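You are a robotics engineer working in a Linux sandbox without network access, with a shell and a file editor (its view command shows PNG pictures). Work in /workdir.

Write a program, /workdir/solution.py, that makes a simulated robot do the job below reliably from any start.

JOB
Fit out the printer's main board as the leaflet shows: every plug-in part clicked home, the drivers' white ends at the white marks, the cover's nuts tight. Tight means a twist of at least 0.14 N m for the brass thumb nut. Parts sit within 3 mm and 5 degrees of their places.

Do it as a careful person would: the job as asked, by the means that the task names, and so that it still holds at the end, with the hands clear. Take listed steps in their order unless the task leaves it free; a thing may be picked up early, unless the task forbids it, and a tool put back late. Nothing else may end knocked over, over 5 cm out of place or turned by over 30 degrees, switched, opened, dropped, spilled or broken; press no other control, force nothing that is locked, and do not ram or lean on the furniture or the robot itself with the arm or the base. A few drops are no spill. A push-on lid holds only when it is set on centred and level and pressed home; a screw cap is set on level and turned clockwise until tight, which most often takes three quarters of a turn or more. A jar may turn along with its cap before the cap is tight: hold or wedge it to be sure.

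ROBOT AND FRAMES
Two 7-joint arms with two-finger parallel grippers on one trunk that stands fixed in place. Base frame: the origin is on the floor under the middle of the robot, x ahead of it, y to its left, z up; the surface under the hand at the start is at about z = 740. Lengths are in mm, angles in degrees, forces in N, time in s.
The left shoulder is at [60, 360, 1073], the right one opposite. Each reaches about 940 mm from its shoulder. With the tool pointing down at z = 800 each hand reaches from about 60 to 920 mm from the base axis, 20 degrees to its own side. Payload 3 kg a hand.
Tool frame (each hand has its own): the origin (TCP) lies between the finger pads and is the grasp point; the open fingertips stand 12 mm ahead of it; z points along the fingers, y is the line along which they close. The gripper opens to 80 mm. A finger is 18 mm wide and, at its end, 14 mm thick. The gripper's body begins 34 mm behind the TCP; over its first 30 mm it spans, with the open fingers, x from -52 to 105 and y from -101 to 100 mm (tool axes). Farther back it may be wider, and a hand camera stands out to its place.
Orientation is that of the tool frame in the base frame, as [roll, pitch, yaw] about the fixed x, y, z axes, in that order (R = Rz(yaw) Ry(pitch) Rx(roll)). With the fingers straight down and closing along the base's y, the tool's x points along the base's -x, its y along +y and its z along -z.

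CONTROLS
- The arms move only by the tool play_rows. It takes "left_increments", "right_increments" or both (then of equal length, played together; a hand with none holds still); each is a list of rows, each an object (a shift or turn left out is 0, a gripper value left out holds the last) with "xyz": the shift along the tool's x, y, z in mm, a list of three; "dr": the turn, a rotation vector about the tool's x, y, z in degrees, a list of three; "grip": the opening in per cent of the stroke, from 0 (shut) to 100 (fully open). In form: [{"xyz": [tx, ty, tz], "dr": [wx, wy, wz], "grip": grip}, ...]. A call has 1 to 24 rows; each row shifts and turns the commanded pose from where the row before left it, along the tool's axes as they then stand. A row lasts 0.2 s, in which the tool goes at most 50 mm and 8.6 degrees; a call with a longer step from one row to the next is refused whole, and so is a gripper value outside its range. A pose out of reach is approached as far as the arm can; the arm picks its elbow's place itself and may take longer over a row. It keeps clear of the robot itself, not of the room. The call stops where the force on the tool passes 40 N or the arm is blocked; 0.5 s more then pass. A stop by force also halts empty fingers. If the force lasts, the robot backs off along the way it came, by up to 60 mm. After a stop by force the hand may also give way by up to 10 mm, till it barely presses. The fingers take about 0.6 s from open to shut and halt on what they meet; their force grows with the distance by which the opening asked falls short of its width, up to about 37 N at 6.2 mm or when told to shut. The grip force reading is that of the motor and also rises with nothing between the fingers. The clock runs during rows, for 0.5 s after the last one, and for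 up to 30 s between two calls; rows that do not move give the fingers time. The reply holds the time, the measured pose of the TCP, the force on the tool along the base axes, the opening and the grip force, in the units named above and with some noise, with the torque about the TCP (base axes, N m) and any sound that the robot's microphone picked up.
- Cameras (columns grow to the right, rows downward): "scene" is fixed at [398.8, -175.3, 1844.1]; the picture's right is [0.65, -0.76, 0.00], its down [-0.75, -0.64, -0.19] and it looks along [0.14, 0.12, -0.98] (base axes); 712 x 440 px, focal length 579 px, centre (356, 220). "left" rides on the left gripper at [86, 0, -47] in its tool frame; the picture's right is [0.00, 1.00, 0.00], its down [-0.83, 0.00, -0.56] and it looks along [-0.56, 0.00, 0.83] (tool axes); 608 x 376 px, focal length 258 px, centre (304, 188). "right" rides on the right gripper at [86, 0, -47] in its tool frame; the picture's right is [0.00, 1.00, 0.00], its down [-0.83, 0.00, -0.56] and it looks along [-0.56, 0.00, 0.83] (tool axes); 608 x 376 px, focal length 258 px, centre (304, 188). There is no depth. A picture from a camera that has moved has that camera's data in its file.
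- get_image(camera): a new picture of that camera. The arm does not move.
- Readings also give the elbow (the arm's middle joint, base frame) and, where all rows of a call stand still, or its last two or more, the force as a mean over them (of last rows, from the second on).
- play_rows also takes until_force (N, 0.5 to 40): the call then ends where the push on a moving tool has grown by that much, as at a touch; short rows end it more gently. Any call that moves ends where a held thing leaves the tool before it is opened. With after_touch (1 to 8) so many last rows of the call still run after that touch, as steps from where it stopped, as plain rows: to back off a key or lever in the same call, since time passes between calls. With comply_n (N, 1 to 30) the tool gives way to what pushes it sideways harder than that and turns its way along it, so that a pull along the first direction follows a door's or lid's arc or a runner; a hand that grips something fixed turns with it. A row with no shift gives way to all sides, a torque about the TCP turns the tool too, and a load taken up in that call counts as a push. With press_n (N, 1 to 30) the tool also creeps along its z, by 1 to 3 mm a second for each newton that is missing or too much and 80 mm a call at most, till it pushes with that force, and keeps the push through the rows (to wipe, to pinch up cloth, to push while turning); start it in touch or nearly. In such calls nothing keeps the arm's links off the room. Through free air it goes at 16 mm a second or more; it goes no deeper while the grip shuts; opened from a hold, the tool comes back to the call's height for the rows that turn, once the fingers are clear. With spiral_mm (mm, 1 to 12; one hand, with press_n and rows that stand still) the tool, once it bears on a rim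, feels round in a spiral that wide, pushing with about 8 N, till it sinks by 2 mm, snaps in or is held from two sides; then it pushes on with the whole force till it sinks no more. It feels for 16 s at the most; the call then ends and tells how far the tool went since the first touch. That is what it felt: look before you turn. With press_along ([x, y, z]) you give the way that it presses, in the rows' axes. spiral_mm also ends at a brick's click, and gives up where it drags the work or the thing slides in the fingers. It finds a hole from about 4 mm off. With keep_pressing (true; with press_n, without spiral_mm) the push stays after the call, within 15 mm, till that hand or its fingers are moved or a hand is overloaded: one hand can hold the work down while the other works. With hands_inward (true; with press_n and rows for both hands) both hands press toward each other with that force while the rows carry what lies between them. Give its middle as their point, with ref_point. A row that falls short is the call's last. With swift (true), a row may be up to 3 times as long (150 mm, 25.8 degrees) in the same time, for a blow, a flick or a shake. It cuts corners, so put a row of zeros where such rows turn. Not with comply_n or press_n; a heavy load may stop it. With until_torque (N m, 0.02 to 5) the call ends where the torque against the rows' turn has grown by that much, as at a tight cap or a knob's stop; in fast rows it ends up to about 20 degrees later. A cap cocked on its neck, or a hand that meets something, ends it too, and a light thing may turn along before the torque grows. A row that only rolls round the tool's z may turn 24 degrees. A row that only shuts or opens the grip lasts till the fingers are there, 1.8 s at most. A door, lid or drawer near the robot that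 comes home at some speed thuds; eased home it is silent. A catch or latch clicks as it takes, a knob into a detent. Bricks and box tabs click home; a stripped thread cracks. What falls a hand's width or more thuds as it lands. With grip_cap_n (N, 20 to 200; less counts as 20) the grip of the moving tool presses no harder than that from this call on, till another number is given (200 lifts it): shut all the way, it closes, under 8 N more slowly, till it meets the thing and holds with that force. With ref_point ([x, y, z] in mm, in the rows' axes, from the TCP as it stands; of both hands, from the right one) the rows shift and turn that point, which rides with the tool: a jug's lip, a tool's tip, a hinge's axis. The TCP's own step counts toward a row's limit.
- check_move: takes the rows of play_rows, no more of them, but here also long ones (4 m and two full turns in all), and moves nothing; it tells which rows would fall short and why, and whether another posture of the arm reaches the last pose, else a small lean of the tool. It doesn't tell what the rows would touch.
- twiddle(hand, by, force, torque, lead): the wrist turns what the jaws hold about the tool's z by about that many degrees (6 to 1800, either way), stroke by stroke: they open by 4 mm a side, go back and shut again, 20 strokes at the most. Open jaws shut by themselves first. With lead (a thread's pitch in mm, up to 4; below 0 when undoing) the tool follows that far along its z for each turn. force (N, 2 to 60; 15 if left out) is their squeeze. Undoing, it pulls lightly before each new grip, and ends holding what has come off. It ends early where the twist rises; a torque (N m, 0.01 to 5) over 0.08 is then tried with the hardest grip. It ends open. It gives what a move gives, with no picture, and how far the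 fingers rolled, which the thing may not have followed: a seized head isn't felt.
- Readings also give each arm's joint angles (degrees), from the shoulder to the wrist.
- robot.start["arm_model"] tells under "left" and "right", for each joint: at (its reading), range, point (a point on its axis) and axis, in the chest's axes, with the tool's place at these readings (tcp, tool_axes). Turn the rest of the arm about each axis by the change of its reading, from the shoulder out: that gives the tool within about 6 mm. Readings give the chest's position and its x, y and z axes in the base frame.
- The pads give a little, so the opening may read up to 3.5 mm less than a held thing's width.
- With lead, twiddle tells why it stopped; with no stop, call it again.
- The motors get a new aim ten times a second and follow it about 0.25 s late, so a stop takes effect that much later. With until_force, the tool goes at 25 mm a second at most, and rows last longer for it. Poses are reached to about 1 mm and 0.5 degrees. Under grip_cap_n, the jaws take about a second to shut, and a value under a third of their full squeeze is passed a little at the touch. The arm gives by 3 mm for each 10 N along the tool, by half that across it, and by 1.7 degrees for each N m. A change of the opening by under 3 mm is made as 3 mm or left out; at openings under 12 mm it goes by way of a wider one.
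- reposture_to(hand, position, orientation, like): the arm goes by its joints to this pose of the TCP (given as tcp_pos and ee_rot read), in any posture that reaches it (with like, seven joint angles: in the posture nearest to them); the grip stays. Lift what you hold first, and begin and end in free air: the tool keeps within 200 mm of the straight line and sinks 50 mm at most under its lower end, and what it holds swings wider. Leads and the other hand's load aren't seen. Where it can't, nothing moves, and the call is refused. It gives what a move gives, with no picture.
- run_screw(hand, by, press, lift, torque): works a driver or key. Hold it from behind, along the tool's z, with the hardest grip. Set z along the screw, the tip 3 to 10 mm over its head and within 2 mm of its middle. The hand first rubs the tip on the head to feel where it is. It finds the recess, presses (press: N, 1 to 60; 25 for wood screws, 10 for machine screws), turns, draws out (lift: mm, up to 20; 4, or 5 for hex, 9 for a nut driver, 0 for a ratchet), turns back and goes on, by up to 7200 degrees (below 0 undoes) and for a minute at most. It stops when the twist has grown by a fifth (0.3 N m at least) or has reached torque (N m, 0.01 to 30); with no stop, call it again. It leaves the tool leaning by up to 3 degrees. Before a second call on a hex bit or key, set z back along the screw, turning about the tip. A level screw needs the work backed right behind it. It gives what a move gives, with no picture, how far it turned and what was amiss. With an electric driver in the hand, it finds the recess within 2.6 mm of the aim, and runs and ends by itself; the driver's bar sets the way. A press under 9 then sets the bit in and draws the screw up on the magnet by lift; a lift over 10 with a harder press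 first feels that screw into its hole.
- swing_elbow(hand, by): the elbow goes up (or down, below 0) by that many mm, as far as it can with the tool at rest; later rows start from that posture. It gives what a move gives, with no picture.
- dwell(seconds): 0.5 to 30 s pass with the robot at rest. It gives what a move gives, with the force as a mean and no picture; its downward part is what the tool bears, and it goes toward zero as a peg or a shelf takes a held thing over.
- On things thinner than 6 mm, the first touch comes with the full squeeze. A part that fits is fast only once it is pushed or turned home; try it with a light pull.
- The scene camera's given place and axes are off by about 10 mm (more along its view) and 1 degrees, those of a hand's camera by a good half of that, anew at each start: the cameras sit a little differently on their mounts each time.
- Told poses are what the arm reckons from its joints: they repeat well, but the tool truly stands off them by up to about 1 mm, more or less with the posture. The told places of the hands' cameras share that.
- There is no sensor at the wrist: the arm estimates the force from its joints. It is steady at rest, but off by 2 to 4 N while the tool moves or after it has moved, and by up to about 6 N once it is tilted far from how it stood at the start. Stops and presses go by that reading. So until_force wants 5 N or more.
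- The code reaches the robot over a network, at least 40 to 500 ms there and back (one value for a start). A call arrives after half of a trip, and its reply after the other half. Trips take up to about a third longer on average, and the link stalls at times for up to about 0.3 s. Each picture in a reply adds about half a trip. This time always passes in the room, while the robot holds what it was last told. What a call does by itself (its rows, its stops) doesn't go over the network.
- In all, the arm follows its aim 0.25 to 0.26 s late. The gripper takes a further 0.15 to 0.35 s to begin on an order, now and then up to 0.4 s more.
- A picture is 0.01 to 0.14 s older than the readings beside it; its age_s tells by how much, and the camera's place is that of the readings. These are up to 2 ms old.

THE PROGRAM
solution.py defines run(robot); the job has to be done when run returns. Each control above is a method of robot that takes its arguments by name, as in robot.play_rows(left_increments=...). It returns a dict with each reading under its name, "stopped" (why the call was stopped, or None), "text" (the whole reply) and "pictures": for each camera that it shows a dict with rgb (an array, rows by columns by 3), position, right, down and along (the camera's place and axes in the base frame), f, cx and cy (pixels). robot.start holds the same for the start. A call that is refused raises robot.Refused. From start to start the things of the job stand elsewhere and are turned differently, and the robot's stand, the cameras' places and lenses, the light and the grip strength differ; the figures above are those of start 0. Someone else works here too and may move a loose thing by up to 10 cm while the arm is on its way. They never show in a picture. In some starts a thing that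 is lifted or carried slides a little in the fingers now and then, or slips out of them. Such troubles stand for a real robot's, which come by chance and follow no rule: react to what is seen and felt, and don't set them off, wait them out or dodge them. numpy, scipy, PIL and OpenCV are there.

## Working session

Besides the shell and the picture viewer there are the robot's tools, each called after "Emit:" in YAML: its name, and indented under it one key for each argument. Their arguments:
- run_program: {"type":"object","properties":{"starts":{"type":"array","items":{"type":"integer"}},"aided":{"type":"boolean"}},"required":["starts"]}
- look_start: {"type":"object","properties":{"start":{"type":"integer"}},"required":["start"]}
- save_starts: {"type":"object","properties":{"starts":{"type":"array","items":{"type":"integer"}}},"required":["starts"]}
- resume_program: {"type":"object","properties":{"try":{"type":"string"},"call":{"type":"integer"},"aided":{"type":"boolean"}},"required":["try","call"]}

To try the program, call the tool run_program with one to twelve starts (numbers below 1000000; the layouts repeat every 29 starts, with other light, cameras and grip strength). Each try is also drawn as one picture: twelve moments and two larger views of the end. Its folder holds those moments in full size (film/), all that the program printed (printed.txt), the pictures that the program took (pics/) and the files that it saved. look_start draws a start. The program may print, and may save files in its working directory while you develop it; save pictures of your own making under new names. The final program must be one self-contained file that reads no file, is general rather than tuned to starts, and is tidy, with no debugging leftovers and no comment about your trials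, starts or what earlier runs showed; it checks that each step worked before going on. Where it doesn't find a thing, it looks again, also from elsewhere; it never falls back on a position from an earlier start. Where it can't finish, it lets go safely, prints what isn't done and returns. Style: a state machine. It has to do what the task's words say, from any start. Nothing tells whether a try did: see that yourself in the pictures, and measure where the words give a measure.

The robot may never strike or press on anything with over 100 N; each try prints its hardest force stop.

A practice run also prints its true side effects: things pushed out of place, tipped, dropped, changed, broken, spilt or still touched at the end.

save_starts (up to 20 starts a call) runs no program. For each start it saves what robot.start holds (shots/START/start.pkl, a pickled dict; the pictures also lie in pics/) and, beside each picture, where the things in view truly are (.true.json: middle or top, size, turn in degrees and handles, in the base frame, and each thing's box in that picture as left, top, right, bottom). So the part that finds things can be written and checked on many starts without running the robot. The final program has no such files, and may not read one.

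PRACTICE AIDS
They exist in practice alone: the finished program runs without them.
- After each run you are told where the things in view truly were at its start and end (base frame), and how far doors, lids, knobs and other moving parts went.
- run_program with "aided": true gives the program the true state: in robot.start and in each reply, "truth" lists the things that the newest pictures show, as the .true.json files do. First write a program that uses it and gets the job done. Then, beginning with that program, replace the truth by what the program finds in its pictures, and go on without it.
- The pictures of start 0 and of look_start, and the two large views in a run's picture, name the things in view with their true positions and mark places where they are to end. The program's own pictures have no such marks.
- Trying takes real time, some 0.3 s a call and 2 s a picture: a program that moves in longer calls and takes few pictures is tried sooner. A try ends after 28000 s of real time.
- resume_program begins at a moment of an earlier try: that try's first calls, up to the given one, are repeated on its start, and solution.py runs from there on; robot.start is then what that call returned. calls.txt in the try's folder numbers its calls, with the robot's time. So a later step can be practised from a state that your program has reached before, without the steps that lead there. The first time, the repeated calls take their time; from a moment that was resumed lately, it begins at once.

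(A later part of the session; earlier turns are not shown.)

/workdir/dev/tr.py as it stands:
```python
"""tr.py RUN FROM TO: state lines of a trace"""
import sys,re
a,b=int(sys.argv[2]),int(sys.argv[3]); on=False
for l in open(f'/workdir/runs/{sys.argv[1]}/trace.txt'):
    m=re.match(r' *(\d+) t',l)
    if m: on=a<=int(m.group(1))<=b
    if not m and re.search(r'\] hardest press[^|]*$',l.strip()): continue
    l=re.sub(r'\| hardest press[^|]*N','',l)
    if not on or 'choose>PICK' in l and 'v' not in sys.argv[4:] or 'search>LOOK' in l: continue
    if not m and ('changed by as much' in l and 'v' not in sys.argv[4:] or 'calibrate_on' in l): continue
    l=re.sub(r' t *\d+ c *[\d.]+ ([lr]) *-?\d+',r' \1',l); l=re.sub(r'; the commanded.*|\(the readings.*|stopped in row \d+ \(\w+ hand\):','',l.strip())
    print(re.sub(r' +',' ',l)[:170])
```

```bash
cd /workdir; cat src/d_plan.py; cat src/b4_world.py
```

```text
# ---------------------------------------------------------------------------------------------
# Planning: where the hand has room, and how a part gets to its seat
# ---------------------------------------------------------------------------------------------

FINGERTIP, PAD_END = 12.3, 10.4
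DRAG_LENGTH, POOR_GRASP = 28.0, 14.0
LEAST_ROOM = 1.0
CLEAR_HEIGHT, WRIST_HEIGHT = 95.0, 150.0
RELEASE = 7.0
SIDE_GAPS = (6.0, 4.0, 2.5, 1.6)
# What is tried to find room: the hand's turns aside for a look, its pitches and its shifts along the pads for a grasp.
SWINGS = (0, -60, 60, -30, 30, -90, 90)
PITCHES = (0, 14, -14, 27, -27, 40, -40)
SLIDES = (0, 2, -2, 4, -4, 6, -6, 8, -8, 11, -11, 15, -15)
# Boxes round a finger (y from its pad) and round the rest of the hand (y from its middle), low and high corner.
FINGER_BOXES = np.array([[(-9.2, 0, -5), (9.2, 14.3, FINGERTIP)], [(-10, 0, -14), (10, 21, -5)],
                         [(-11, 4, -34), (11, 27, -14)]])
BODY_BOXES = np.array([[(-23, 0, -103), (23, 105, -32)], [(-55, 0, -83), (0, 20, -40)], [(0, 0, -95), (111, 20, -42)],
                       [(-55, 0, -160), (55, 105, -100)], [(-70, 0, -270), (70, 70, -150)]], float)

# A grasp: the tool's pose, the opening on the way there, the width of the part and its pose in the tool's frame.
Grasp = namedtuple("Grasp", "arm tool opening width held")
# A stroke: the tool's pose with the shut fingers on top of a part, and the shift that draws the part along.
Stroke = namedtuple("Stroke", "arm tool pull")
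# A plan: a grasp that takes a part to its seat, to the other hand or to a free spot; or a stroke that drags it.
Plan = namedtuple("Plan", "part grasp way cost")
Way = enum.Enum("Way", "TO_SEAT TO_OTHER_HAND ASIDE DRAGGED")


def hand_boxes(opening, width):
    """The boxes of a hand whose fingers close from an opening to a width."""
    return np.concatenate([FINGER_BOXES + [(0, width / 2, 0), (0, opening / 2, 0)], BODY_BOXES])


def room(tool, boxes, points, rises=(0, 7, 16, 30, 50)):
    """The least distance from points to the hand, at a pose and straight above it."""
    least = 20.0
    for rise in rises:
        local = apply(inverse(shift(z=rise) @ tool), points)
        local[:, 1] = abs(local[:, 1])
        for low, high in boxes:
            near = local[((local > low - least) & (local < high + least)).all(1)]
            if len(near):
                least = min(least, np.linalg.norm(np.maximum(np.maximum(low - near, near - high), 0), axis=1).min())
        if least < LEAST_ROOM:
            break
    return least


def lowest(tool, boxes):
    """The height of the lowest corner of boxes that ride with the tool."""
    return tool[2, 3] + (boxes * tool[2, :3]).min(1).sum(1).min()


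def pinched_area(kind, held, width):
    """The area of a pad that meets a part, or zero if the pads would pass over much of its width."""
    points = apply(held, kind.shape.points)
    points = points[(abs(points[:, 0]) < 9.0) & (points[:, 2] < PAD_END)]
    if len(points) < 3 or np.ptp(points[:, 1]) < 0.6 * width:
        return 0.0
    return cv2.contourArea(cv2.convexHull(points[:, ::2].astype(np.float32)))


def taker_hold(kind, held):
    """The pose, in a part's frame, of the hand that takes it by its top from one that holds it by its foot."""
    turns = [shift(z=kind.split + FINGERTIP + 1.0) @ turn(x=180) @ turn(z=angle) for angle in range(0, 360, 90)]
    spin = turn(z=heading(held[1, :2]) - 90.0) if not kind.period else np.eye(4)
    return min((spin @ option for option in turns), key=lambda option: option[:3, 1] @ held[1, :3])


def ready_to_fit(kind, held):
    """Whether a part that is held in a given way can go to its seat like that."""
    square = kind is COVER or not kind.period or abs(held[1, 1]) > 0.9
    grip = apply(held, (0, 0, kind.hold))
    return square and held[2, 2] < -0.99 and (abs(grip[::2]) < ((2.5, 3.0) if kind is NUT else (4.5, 6.5))).all()


class Planner:
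    def __init__(self, world, arms):
        self.world, self.arms = world, arms
        self.misses = []        # the tool poses of grasps that failed

    def other(self, arm):
        return next(other for other in self.arms if other is not arm)

    def has_missed(self, tool):
        return any((abs(tool - miss) < (0.15, 0.15, 0.15, 2.5)).all() for miss in self.misses)

    def leeway(self, arm, tool):
        """How far a low pose and the way up from it lie within reach, with the wrist above all on the table."""
        return min(arm.slack(tool), arm.slack(shift(z=70) @ tool),
                   3 * (arm.posture(tool)[0][2] - self.world.table - WRIST_HEIGHT))

    def route(self, arm, goal, load):
        """Poses that lead to a goal over all that is on the table, clear of the leaflet and within reach."""
        boxes = hand_boxes(STROKE, 0)
        if load:
            corners = apply(load.place, load.kind.shape.corners)
            boxes = np.concatenate([boxes, [(corners.min(0), corners.max(0))]])
        start, end = (shift(z=max(0.0, self.world.table + CLEAR_HEIGHT - lowest(tool, boxes))) @ tool
                      for tool in (arm.aim, goal))
        leaflet = apply(self.world.leaflet, LEAFLET.points)

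        def margin(tool):
            return min(arm.slack(tool) + 15.0, room(tool, boxes, leaflet, (0,)), 15.0)

        def drawn_in(tool, radius):
            inward = (arm.shoulder - tool[:3, 3]) * (1, 1, 0)
            return shift(*unit(inward) * max(0.0, np.linalg.norm(inward) - radius)) @ tool

        routes, enough = [], min(margin(start), margin(end)) - 0.5
        for radius in (1000, 760, 700, 640, 580, 520, 460):
            way = [start, drawn_in(start, radius), drawn_in(end, radius), end]
            tools = itertools.chain(*(arm.stations(one, other, 30.0) for one, other in zip(way, way[1:])))
            routes.append((min(map(margin, tools)), way + [goal]))
            if routes[-1][0] >= enough:
                break
        return max(routes, key=lambda route: route[0])[1]

    def viewpoints(self, arm, part, attempt=0):
        """Two poses side by side from which a hand's camera sees a part well, from a new side at each attempt; or None."""
        world, best = self.world, (np.inf, None)
        foot = np.r_[part.centre[:2], world.table]
        points, boxes = world.obstacles(foot, []), hand_boxes(STROKE, 0)
        corners = apply(inverse(world.board) @ part.place, part.kind.rough.corners[::2]) + UP
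        height = 150 if part.kind is COVER else 108 + world.floor_at(foot) - world.table
        for swing, pitch, beyond in itertools.product(SWINGS, (0, -20), (30, -5, -45, -90)):
            yaw = heading(foot - arm.shoulder) + swing
            tools = [hand_pose(apply(hand_pose(foot, yaw), (-beyond, side, -height)), yaw, pitch) for side in (-55, 55)]
            cost = abs(swing - SWINGS[attempt % len(SWINGS)]) / 90 - pitch / 20 + abs(beyond - (-45 if part.kind is COVER else 30)) / 100
            if cost < best[0] and min(arm.slack(tool) for tool in tools) > 0:
                eyes = [(inverse(world.board) @ tool @ arm.mount)[:3, 3] for tool in tools]
                cost += 3 * sum(1 - world.assembly.open_to(corners, eye).mean() for eye in eyes)
                if cost < best[0] and min(room(tool, boxes, points, (0,)) for tool in tools) > 8:
                    best = (cost, tools)
        return best[1] and sorted(best[1], key=lambda tool: apart(tool[:3, 3], arm.aim[:3, 3]))

    def fitting(self, arm, kind, held, seats):
        """A seat for a part that is held in a given way and the part's pose on the board, or None."""
        turns = [turn(z=angle) for angle in range(0, 360, kind.period or 15)]
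        options = []
        for seat, spin in itertools.product(seats, turns):
            tool = arm.board @ seat.place @ spin @ inverse(held)
            slack = self.leeway(arm, tool)
            over_board = -unit(seat.place[:2, 3]) @ (inverse(arm.board) @ tool)[:2, 0] * (not kind.period)
            if slack > 0:
                options.append((-min(slack, 90) / 60 - over_board - arm.outward * seat.place[1, 3] / 200, seat, spin, tool))
        width, points = kind.size[:2] @ abs(held[1, :2]) if kind.period else kind.size[1], self.world.obstacles(arm.board[:3, 3], [])
        for _, seat, spin, tool in sorted(options, key=lambda option: option[0]):
            if room(tool, hand_boxes(width + RELEASE, width), points, (0, 15)) > LEAST_ROOM:
                return seat, seat.place @ spin
        return None

    def pressing(self, seat, working):
        """An arm, best the working one, and its tool pose with the shut fingers on top of a fitted part."""
        touch = seat.place @ shift(z=seat.kind.size[2] + FINGERTIP)
        options = [(arm, squared(arm.board @ touch @ turn(z=angle) @ turn(y=180))) for arm in self.arms for angle in (0, 180)]
        return max(options, key=lambda option: min(self.leeway(*option), 40.0 if option[0] is working else 20.0))

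    def grasp(self, arm, part, stance, tool, width, points):
        """The grasp at a tool pose, opened as far as there is room, with that room; or None."""
        if self.leeway(arm, tool) < 0 or lowest(tool, BODY_BOXES) < self.world.table:
            return None
        if self.has_missed(tool) or room(tool, BODY_BOXES, apply(stance, part.kind.rough.points), (0,)) < LEAST_ROOM:
            return None
        for side in SIDE_GAPS:
            space = room(tool, hand_boxes(width + 2 * side, width), points)
            if space > max(LEAST_ROOM, 0.6 * side):
                return Grasp(arm, tool, width + 2 * side, width, inverse(tool) @ stance), min(space, side)
        return None

    @staticmethod
    def top_grasps(part):
        """The stances, tool poses and widths that hold a standing part: as for fitting or, inverted, by its foot."""
        kind = part.kind
        hold = shift(z=kind.hold) @ turn(y=180) if part.upright else shift(z=kind.split - 1.0 - FINGERTIP)
        angles = (0, 90) if kind is COVER else (0, 180) if kind is DRIVER else (0,)
        for stance, angle in itertools.product(part.stances(), angles):
            yield stance, squared(stance @ turn(z=angle) @ hold), kind.size[0 if angle % 180 else 1]

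    @staticmethod
    def side_grasps(part):
        """The stances, tool poses and widths that hold a lying part by its foot, with the camera on that side."""
        for stance in part.stances():
            point = apply(stance, (0, 0, part.kind.split - 10.0))
            height = max(part.bottom + 0.6, part.centre[2] - 6.0) + FINGERTIP
            tool = hand_pose((*point[:2], height), heading(stance[:3, 2]))
            yield stance, tool, part.kind.size @ abs(tool[:3, 1] @ stance[:3, :3])

    def onward(self, part, seats, arms):
        """The best plan that takes a part on without first moving it to a free spot, or None.

        A hand that can't reach the seat takes a part over only to stand it up, which a fuse won't do.
        """
        level, lean = part.levelled()
        if lean > 3.0 or part.kind is not seats[0].kind:
            return None
        points, plans = self.world.obstacles(part.centre, [part]), []
        options = list(self.side_grasps(level) if abs(level.place[2, 2]) < 0.5 else self.top_grasps(level))
        for arm in arms:
            fitter, way = (arm, Way.TO_SEAT) if part.upright else (self.other(arm), Way.TO_OTHER_HAND)
            known = {}
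            for stance, tool, width in sorted(options, key=lambda option: -min(arm.slack(option[1]), 90)):
                grasp, space = self.grasp(arm, part, stance, tool, width, points) or (None, 0)
                if not grasp:
                    continue
                held = grasp.held if part.upright else inverse(taker_hold(part.kind, grasp.held))
                key = tuple(np.round(held[1, :3]))
                if key not in known:
                    known[key] = self.fitting(fitter, part.kind, held, seats)
                if known[key] or not part.upright and part.kind not in FUSES:
                    cost = 6 - space + apart(arm.shoulder, part.centre) / 300 + 3 * (not known[key])
                    plans.append(Plan(part, grasp, way, cost))
                    if space >= 6:
                        break
        return min(plans, key=lambda plan: plan.cost, default=None)

    def closings(self, part):
        """The yaws along which the fingers may close on a part, with their costs."""
        costs = {}
        for askew, stance, axis, sign in itertools.product((0, 22, -22), part.stances(), range(3), (1, -1)):
            if abs(stance[2, axis]) < 0.6:
                yaw = (heading(sign * stance[:3, axis]) - 90 + askew) % 360
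                costs.setdefault(yaw // 15, (yaw, abs(askew) / 3 + 4 * abs(stance[2, axis])))
        along_rows = [(heading(self.world.board[:3, 0]) + angle, 8.0) for angle in range(0, 360, 90)]
        return list(costs.values()) + along_rows * bool(self.world.over_board(part.centre))

    def any_grasps(self, part, points, arms):
        """Every way of picking a part up with its cost, the plainest first."""
        kind, middle = part.kind, apply(part.place, (0, 0, part.kind.size[2] / 2))
        low = part.bottom + (max(kind.hold - 15.0, 2.0) if part.upright else 0.6)
        heights = {max(low, part.centre[2] - 7.0): 0.0, max(low, part.centre[2] - 4.0) + 1.5: 2.0}
        if kind.period:
            heights[max(low, part.centre[2]) + 2.5] = 5.0
        near = points[np.linalg.norm(points - middle, axis=1) < 55]
        options = [(cost + abs(pitch) / 15 + abs(slide) / 4 + heights[height], yaw, pitch, slide, height)
                   for (yaw, cost), pitch, slide, height in itertools.product(self.closings(part), PITCHES, SLIDES, heights)]
        for cost, yaw, pitch, slide, height in sorted(options):
            length, width, _ = np.ptp(apply(turn(z=-yaw) @ part.place, kind.solid), axis=0)
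            if abs(slide) > length / 2 + 2:
                continue
            tool = hand_pose(apply(hand_pose(middle, yaw), (slide, 0, 0)), yaw, pitch) @ shift(z=-5.0)
            tool = shift(z=height - lowest(tool, FINGER_BOXES[:1])) @ tool
            if room(tool, hand_boxes(width + 2 * SIDE_GAPS[-1], width)[:2], near, (0,)) < LEAST_ROOM:
                continue
            area = pinched_area(kind, inverse(tool) @ part.place, width)
            for arm in arms if area > 8.0 else ():
                grasp, space = self.grasp(arm, part, part.place, tool, width, points) or (None, 0)
                if grasp:
                    yield grasp, cost + 6 - space + 30 / area + apart(arm.shoulder, middle) / 300

    def strokes(self, part, arms):
        """The strokes that draw a part away from what it lies against, the one that frees it most first."""
        points = self.world.obstacles(part.centre, [part])
        solid = apply(part.place, part.kind.rough.points)
        walls = KDTree(points[points[:, 2] > part.bottom + 1.0])
        pulls = []
        for angle in range(0, 360, 15):
            pull = DRAG_LENGTH * turn(z=angle)[:3, 0]
            gaps = [min(walls.query(solid + share * pull)[0].min(), 20.0) for share in np.linspace(0, 1, 9)]
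            if min(gaps[1:]) > 1.8 and gaps[-1] > gaps[0] + 3.0:
                pulls.append((gaps[-1] + gaps[2], angle, pull))
        offsets = sorted(itertools.product((0, -4, 4, -7, 7), (0, -5, 5, -9, 9, -12, 12)), key=np.linalg.norm)
        for _, angle, pull in sorted(pulls, key=lambda option: -option[0]):
            for offset, yaw in itertools.product(offsets, range(0, 360, 45)):
                tool = hand_pose((*part.centre[:2], part.top + FINGERTIP), angle + yaw) @ shift(*offset)
                way = [shift(*share * pull) @ tool for share in (0.0, 0.3, 0.6, 1.0)]
                if not self.has_missed(tool) and all(room(stop, hand_boxes(0, 0), points) > LEAST_ROOM for stop in way):
                    yield from (Stroke(arm, tool, pull) for arm in arms if min(self.leeway(arm, stop) for stop in way[::3]) > 0)

    def aside(self, part, arms):
        """The best plan that moves a part into the open, or None. It is dragged where grasps are poor or have failed."""
        grasps = itertools.islice(self.any_grasps(part, self.world.obstacles(part.centre, [part]), arms), 12)
        plan = min((Plan(part, grasp, Way.ASIDE, cost) for grasp, cost in grasps), key=lambda plan: plan.cost, default=None)
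        misses = sum(apart(miss[:3, 3], part.centre) < 25 for miss in self.misses)
        if part.top < part.bottom + 18.0 and (not plan or plan.cost > POOR_GRASP or misses % 3 == 2):
            stroke = next(self.strokes(part, arms), None)
            if stroke:
                return Plan(part, stroke, Way.DRAGGED, POOR_GRASP + apart(stroke.arm.shoulder, part.centre) / 300)
        return plan

    def can_be_picked(self, part, points):
        return next(self.any_grasps(part, points, self.arms), None) is not None

    def in_the_way(self, parts):
        """The loose parts that keep the hand from one of the given ones."""
        return [other for part in parts for other in self.world.parts
                if other is not part and apart(other.centre, part.centre) < 130
                and self.can_be_picked(part, self.world.obstacles(part.centre, [part, other]))]

    def shut_in_by(self, seat):
        """The loose parts that the hand could not get at once a seat is filled."""
        fitted = apply(self.world.board @ seat.place, seat.kind.rough.points)
        return [part for part in self.world.parts if part.kind is not seat.kind and apart(part.centre, fitted.mean(0)) < 220
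                and not self.can_be_picked(part, np.r_[self.world.obstacles(part.centre, [part]), fitted])]

    def choose(self, seats, seen, arm, insist):
        """The next move towards filling some seats, or None.

        Among equals, a part that an arm has just seen comes first; if insisted on, it does so with any grasp.
        """
        def onward(part, arms):
            return self.onward(part, seats, arms)

        def choices():
            yield self.world.strays(), onward
            yield self.world.strays(), self.aside
            yield self.shut_in_by(seats[0]) if seats[0].kind is COVER else [], self.aside
            yield self.world.loose(seats[0].kind), onward
            yield self.world.loose(seats[0].kind), self.aside
            yield self.in_the_way(self.world.loose(seats[0].kind)), self.aside

        for parts, planning in choices():
            plan = seen in parts and (planning(seen, [arm]) or insist and self.aside(seen, [arm]))
            plan = plan or min(filter(None, (planning(part, self.arms) for part in parts)),
                               key=lambda plan: plan.cost, default=None)
            if plan:
                return plan
        return None

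    def spot(self, arm, load, seats):
        """The tool pose that sets a held part down in the open, best such that it can go on from there; or None."""
        world, fallback = self.world, None
        pitch = min(range(-40, 46), key=lambda pitch: abs(pitch) / 50
                    + Part(load.kind, hand_pose((0, 0, 0), 0, pitch) @ load.place).levelled()[1])
        boxes = hand_boxes(arm.gap + 12, arm.gap)
        need = 150 if load.kind is COVER else 50
        sites = itertools.product(world.board[0, 3] - np.arange(130, 330, 35), world.board[1, 3] + np.arange(-350, 400, 50))
        for site in sorted(sites, key=lambda site: apart(site, (480, 0)))[:70]:
            points = world.obstacles(np.array(site), [])
            if site[0] < 330 or np.linalg.norm(points[:, :2] - site, axis=1).min(initial=np.inf) < need:
                continue
            for yaw in sorted(range(0, 360, 20), key=lambda yaw: abs(wrap(yaw - yaw_of(arm.aim)))):
                tool = hand_pose((*site, 0), yaw, pitch)
                low = min(Part(load.kind, tool @ load.place).bottom, lowest(tool, boxes) - 0.3)
                tool = shift(z=world.table + 0.3 - low) @ tool
                if self.leeway(arm, tool) < 10 or room(tool, boxes, points) < 5:
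                    continue
                fallback = tool if fallback is None else fallback
                part = Part(load.kind, tool @ load.place).on_floor(world.table)
                if not seats or load.kind is not seats[0].kind or self.onward(part, seats, self.arms):
                    return tool
        return fallback


# ---------------------------------------------------------------------------------------------
# What is known of the table
# ---------------------------------------------------------------------------------------------

class World:
    """The board with what is fitted to it, the tray, the leaflet and the loose parts."""

    def __init__(self, board, views):
        self.board = board
        self.leaflet, self.tray = find_leaflet(views, board), find_tray(views, board)
        if self.leaflet is None:
            self.leaflet = board @ shift(170, 0, -BOARD_HEIGHT) @ LEAFLET_LEAN
        self.assembly, self.parts = BOARD, []
        self.steps = STEPS      # the empty seats, step by step

    @property
    def table(self):
        return self.board[2, 3] - BOARD_HEIGHT

    def add_fitted(self, seat, place):
        self.assembly = Shape(self.assembly.prisms + moved(seat.kind.shape.prisms, place), 3.0)
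        self.steps = [[other for other in step if other is not seat] for step in self.steps]

    def plugged_in_near(self, point):
        """The filled sockets next to a point."""
        return [seat for step, empty in zip(STEPS, self.steps) for seat in step
                if seat.kind in PLUG_INS and not any(seat is other for other in empty)
                and np.linalg.norm(apply(self.board @ seat.place, seat.kind.middle) - point) < 42]

    def kinds_of(self, colour):
        """The kinds of small part of a colour that are still to be fitted."""
        kinds = [step[0].kind for step in self.steps if step]
        return [kind for kind in kinds if kind is not COVER and (kind.colour == colour or colour == VIOLET and kind is DRIVER)]

    def loose(self, kind):
        return [part for part in self.parts if part.kind is kind]

    def strays(self):
        return [part for part in self.parts if self.over_board(part.centre)]

    def over_board(self, points):
        return (abs(apply(inverse(self.board), points)[..., :2]) < (70, 95)).all(-1)

    def seat_under(self, part, seats):
        """The seat that a part has sunk into, and the part's pose on the board once it is home; or None."""
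        for seat in seats:
            offset = inverse(self.board @ seat.place) @ part.place
            angle, period = heading(offset[:3, 0]), part.kind.period
            spin = period * round(angle / period) if period else angle
            if (seat.kind is part.kind and np.hypot(*offset[:2, 3]) < 3.0 and offset[2, 3] < seat.entry + 1.0
                    and offset[2, 2] > 0.99 and abs(angle - spin) < 8.0):
                return seat, seat.place @ turn(z=spin)
        return None

    def furniture(self):
        """The shapes and poses of all that is not a loose part."""
        things = [(self.assembly, self.board), (LEAFLET, self.leaflet), (TRAY, self.tray)]
        return [(shape, place) for shape, place in things if place is not None]

    def obstacles(self, centre, without):
        """Points on all things round a place, but for some parts."""
        things = self.furniture() + [(part.kind.rough, part.place) for part in self.parts if part not in without]
        points = np.concatenate([apply(place, shape.points) for shape, place in things])
        distances = np.linalg.norm(points[:, :2] - centre[:2], axis=1)
        return points[distances < 50 + 5 * np.minimum(points[:, 2] - self.table, 25) + 0.5 * (points[:, 2] - self.table)]

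    def floor_at(self, points, inset=0.0):
        """The height at which a part would rest at some points."""
        floor = self.table + 0.0 * points[..., 2]
        for shape, place in self.furniture():
            for prism in shape.prisms if shape is not LEAFLET else ():
                if np.ptp(prism.outline, axis=0).min() > 90:
                    over = (abs(apply(inverse(place), points)[..., :2]) < prism.outline.max(0) - inset).all(-1)
                    floor = np.maximum(floor, over * (place[2, 3] + prism.high))
        return floor

    def clearance(self, part):
        """How far a part is above what it could rest on."""
        points = apply(part.place, part.kind.rough.points)
        return (points[:, 2] - self.floor_at(points, 2.5)).min()

    def ceiling_at(self, points):
        """The height up to which a part may lie at some points."""
        near_board = (abs(apply(inverse(self.board), points)[..., :2]) < (80, 105)).all(-1)
        return np.where(near_board, self.board[2, 3] + max(prism.high for prism in self.assembly.prisms if prism.colour != ANY) + 20,
                        self.table + 30)

    def before_leaflet(self, point):
        """How far a point of the table lies in front of the leaflet's foot."""
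        return (self.leaflet[:2, 3] - point[..., :2]) @ unit(self.leaflet[:2, 0])

    def in_work_area(self, points):
        along, across = apply(inverse(self.leaflet), points)[..., 1], points[..., 1] - self.board[1, 3]
        beside = (abs(along) > 215) & (along > -370)
        return (beside | (self.before_leaflet(points) > 2)) & (across > -480) & (across < 590)

    def unexplained(self, views, parts):
        """Copies of views without the evidence that the board and some loose parts account for."""
        views = [view.copy() for view in views]
        for view in views:
            view.tell_greens_apart(self.board)
            view.explain(self.assembly.prisms[len(PLATES):], self.board)
            for part in parts:
                view.cover_up(part)
        return views

    def take_in(self, views, middle):
        """Replaces what is known of the small parts round a point by what close views show there."""
        def in_sight(part):
            return (abs(part.centre - middle)[:2] < 122).all() and all(view.clear[view.cells(part.centre)] for view in views)

        sure = [part for part in self.parts if part.kind is COVER
                or part.fit and in_sight(part) and share_of(part.kind.shape, part.place, views) > 0.8 * max(part.share, 0.7)]
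        found = list(filter(in_sight, find_small_parts(self.unexplained(views, sure), middle[:2] - 130, (260, 260), self, True)))
        self.parts = found + [part for part in self.parts if part in sure or not (
            in_sight(part) or any(apart(part.centre, other.centre) < 10 for other in found))]

    def find_again(self, expected, views):
        """The part that close views show where one was expected, exactly placed; or None."""
        if expected.kind is COVER:
            cover = find_cover(self.unexplained(views, []), expected.centre[:2] - 130, (260, 260), self)
            self.parts = [part for part in self.parts if part.kind is not COVER] + [cover] * bool(cover)
            return cover if cover and apart(cover.centre, expected.centre) < 30 else None
        rough = min((part for part in self.parts if part.kind.colour == expected.kind.colour),
                    key=lambda part: apart(part.centre, expected.centre), default=None)
        rough = rough if rough and apart(rough.centre, expected.centre) < 30 else None
        self.parts = [part for part in self.parts if part is not rough]
        views = self.unexplained(views, [part for part in self.parts if part.fit or part.share > 0.7])
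        exact = rough and examine(rough, views, self)
        if exact and (exact.share < 0.3 or exact.fit < 0.2):
            exact = None
        sunk = None if expected.fit else self.find_sunk(expected, views)
        if sunk and (not exact or exact.share < 0.6 and apart(exact.centre, sunk.centre) < 15):
            exact = sunk
        self.parts += [exact] if exact else []
        return exact

    def find_sunk(self, expected, views):
        """A part that may stand in an empty socket near where it was expected, though of the same colour; or None."""
        for seat in itertools.chain(*self.steps):
            if seat.kind is expected.kind and apart((self.board @ seat.place)[:3, 3], expected.centre) < 14:
                part = find_fitted(seat.kind, self.board @ seat.place, views)
                return part if part.share > -0.15 and part.fit > 0.25 else None
        return None

    def survey(self, views):
        """Finds all loose parts anew."""
        corner = np.array([280.0, self.board[1, 3] - 490])
        size = (720, 1100)
        cover = find_cover(self.unexplained(views, []), corner, size, self) if any(self.steps[:-1]) else None
        self.parts = [cover] if cover else []
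        self.parts += find_small_parts(self.unexplained(views, self.parts), corner, size, self, False)
```

```bash
cd /workdir; ls runs | tail -30 | tr '\n' ' '; echo; export OMP_NUM_THREADS=1 OPENBLAS_NUM_THREADS=1; python dev/odd.py 040 50 | grep -v twiddle | tail -120
```

```text
031_start29 031_start30 031_start31 032_start23 033_start23 034_start26 035_start26 036_start30 037_start26 038_start32 038_start33 038_start35 038_start38 038_start40 038_start43 038_start44 038_start45 038_start46 038_start47 038_start48 038_start52 039_start48 040_start49 040_start50 040_start51 040_start53 040_start54 040_start55 040_start56 040_start74 
== 040_start50 picks 12 aside 2 hand 3 spirals 1 finals 0
 96 t 206 c 0.1 r 22 pick>LOOK 
 98 t 214 c 2.8 r 12 look>CHOOSE 
 300 t 608 c 0.1 r -8 aim>SEARCH gap 0.0 held [-0.5 -0. 26.4] p-0.1 s1.00 f0.00 seat [-28. -3.] board [0. 0. 0.]
 303 t 615 c 1.1 r -20 look>CHOOSE 
 307 t 615 c 0.0 r -20 choose>SURVEY red fuse [665. 121. 742.] TO_OTHER_HAND o12 p-0 c3
 370 t 745 c 0.1 l -11 aim>SEARCH gap 0.0 held [-0.5 0. 27. ] p0.1 s1.00 f0.00 seat [-28. -3.] board [0. 0. 0.]
 377 t 751 c10.6 l -19 choose>SURVEY 
 400 t 808 c 9.0 r 4 choose>SURVEY 
 418 t 862 c 1.2 r 20 look>CHOOSE 
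 422 t 862 c 0.0 r 20 choose>SURVEY 
 448 t 910 c19.7 r 10 choose>SURVEY 
 470 t 983 c 0.9 r 16 look>CHOOSE 
 474 t 983 c 0.0 r 16 choose>SURVEY 
 500 t1029 c18.7 r 2 choose>SURVEY 
   ... 1 more
```

```bash
cd /workdir; export OMP_NUM_THREADS=1 OPENBLAS_NUM_THREADS=1; python dev/tr.py 040_start50 355 510; cat dev/drops.py; cat runs/040_start50/printed.txt | tail
```

```text
356 l hand_over>AIM gap 17.9 held [-0.5 0. 27. ] p0.1 s1.00 f0.00
370 l aim>SEARCH gap 0.0 held [-0.5 0. 27. ] p0.1 s1.00 f0.00 seat [-28. -3.] board [0. 0. 0.]
find_fitted d [-0.1 0.1 0.3] s-0.39 f0.63
373 l look>CHOOSE red fuse [ 597.8 -132.9 775.9] y90 t180 s0.49 f0.80
377 l choose>SURVEY
377 r survey>CHOOSE 12 parts ['[ 630.5 -119.9 756.2] y0 t0', '[ 630.3 -120.4 755.9] y-0 t0']
396 r choose>LOOK red fuse [ 598. -133. 766.] ASIDE o5 p-0 c13
find_fitted d [ 0.1 -0.1 0.7] s-0.40 f0.44
396 r look>CHOOSE red fuse [ 597.3 -133.3 775.7] y92 t180 s0.50 f0.62
400 r choose>SURVEY
400 r survey>CHOOSE 12 parts ['[ 630.5 -119.9 756.2] y0 t0', '[ 630.3 -120.4 755.9] y-0 t0']
418 r choose>LOOK red fuse [ 602. -123. 769.] ASIDE o3 p-0 c8
find_fitted d [-0.3 -0. -0.1] s-0.39 f0.41
418 r look>CHOOSE
422 r choose>SURVEY
422 r survey>CHOOSE 12 parts ['[ 630.5 -119.9 756.2] y0 t0', '[ 630.3 -120.4 755.9] y-0 t0']
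444 r choose>LOOK red fuse [ 596. -133. 765.] ASIDE o8 p-0 c13
find_fitted d [ 0.1 0.2 -1. ] s-0.39 f0.40
444 r look>CHOOSE red fuse [ 597.6 -132.9 775.7] y89 t180 s0.36 f0.48
448 r choose>SURVEY
448 r survey>CHOOSE 12 parts ['[ 630.5 -119.9 756.2] y0 t0', '[ 630.3 -120.4 755.9] y-0 t0']
470 r choose>LOOK red fuse [ 602. -123. 769.] ASIDE o3 p-0 c8
find_fitted d [ 0.3 -0.1 -0.4] s-0.49 f0.45
470 r look>CHOOSE
474 r choose>SURVEY
474 r survey>CHOOSE 12 parts ['[ 630.5 -119.9 756.2] y0 t0', '[ 630.3 -120.4 755.9] y-0 t0']
496 r choose>LOOK red fuse [ 597. -134. 764.] ASIDE o3 p-14 c15
find_fitted d [-0.1 0.1 9.1] s-0.16 f0.34
496 r look>CHOOSE red fuse [ 597.4 -134.1 775.7] y86 t180 s0.58 f0.54
500 r choose>SURVEY
500 r survey>FINISH 12 parts ['[ 630.5 -119.9 756.2] y0 t0', '[ 630.3 -120.4 755.9] y-0 t0']
500 r finish>END


# ======== development only: lets go of parts on the way, to practise the recovery ========
_DROP = {'driver': .25, 'relay': .5, 'blue fuse': .5, 'red fuse': .5, 'terminal block': .4, 'sleeve': .3, 'cover': .6, 'nut': .3}
_SEED, _MOST, _TOTAL = 0, 2, 99
_run0 = run
def run(robot):
    rng = np.random.default_rng(_SEED + int(abs(robot.start['left_tcp_pos'][0]) * 1000 + abs(robot.start['right_tcp_pos'][1]) * 77))
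    S = {'armed': False, 'count': {}, 'job': None}
    aim0, play0 = Job.aim, Arm.play
    def aim(self):
        k = self.load.kind.name; key = (k, len(self.seats)); S['job'] = self; S['key'] = key
        S['armed'] = rng.random() < _DROP.get(k, 0) and S['count'].get(key, 0) < _MOST and sum(S['count'].values()) < _TOTAL
        r = aim0(self); S['armed'] = False
        return r
    def play(self, rows, **options):
        if not (S['armed'] and len(rows) >= 4 and not options): return play0(self, rows, **options)
        S['armed'] = False; S['count'][S['key']] = S['count'].get(S['key'], 0) + 1; S['job'].tries = 0; S['job'].looks = []
        n = len(rows); k = int(rng.integers(max(0, n - 7), n)) if rng.random() < .7 else int(rng.integers(0, n))
        rows = [dict(r) for r in rows[:k + 2]]; rows[k].update(grip_row(self.gap + 8))
        play0(self, rows); play0(self, [{}]); play0(self, [grip_row(0)])
        if self.gap < 2.5: self.reply = dict(self.reply, text=self.reply['text'] + '\nthe held thing left the tool', stopped='lost')
        self.aim = self.tool
        return False
    Job.aim, Arm.play = aim, play
    _run0(robot)
Not done: 1 x red fuse
Not done: 2 x terminal block
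Not done: 4 x sleeve
Not done: 1 x cover
Not done: 4 x nut
real 1235 cpu 203 calls 503
```

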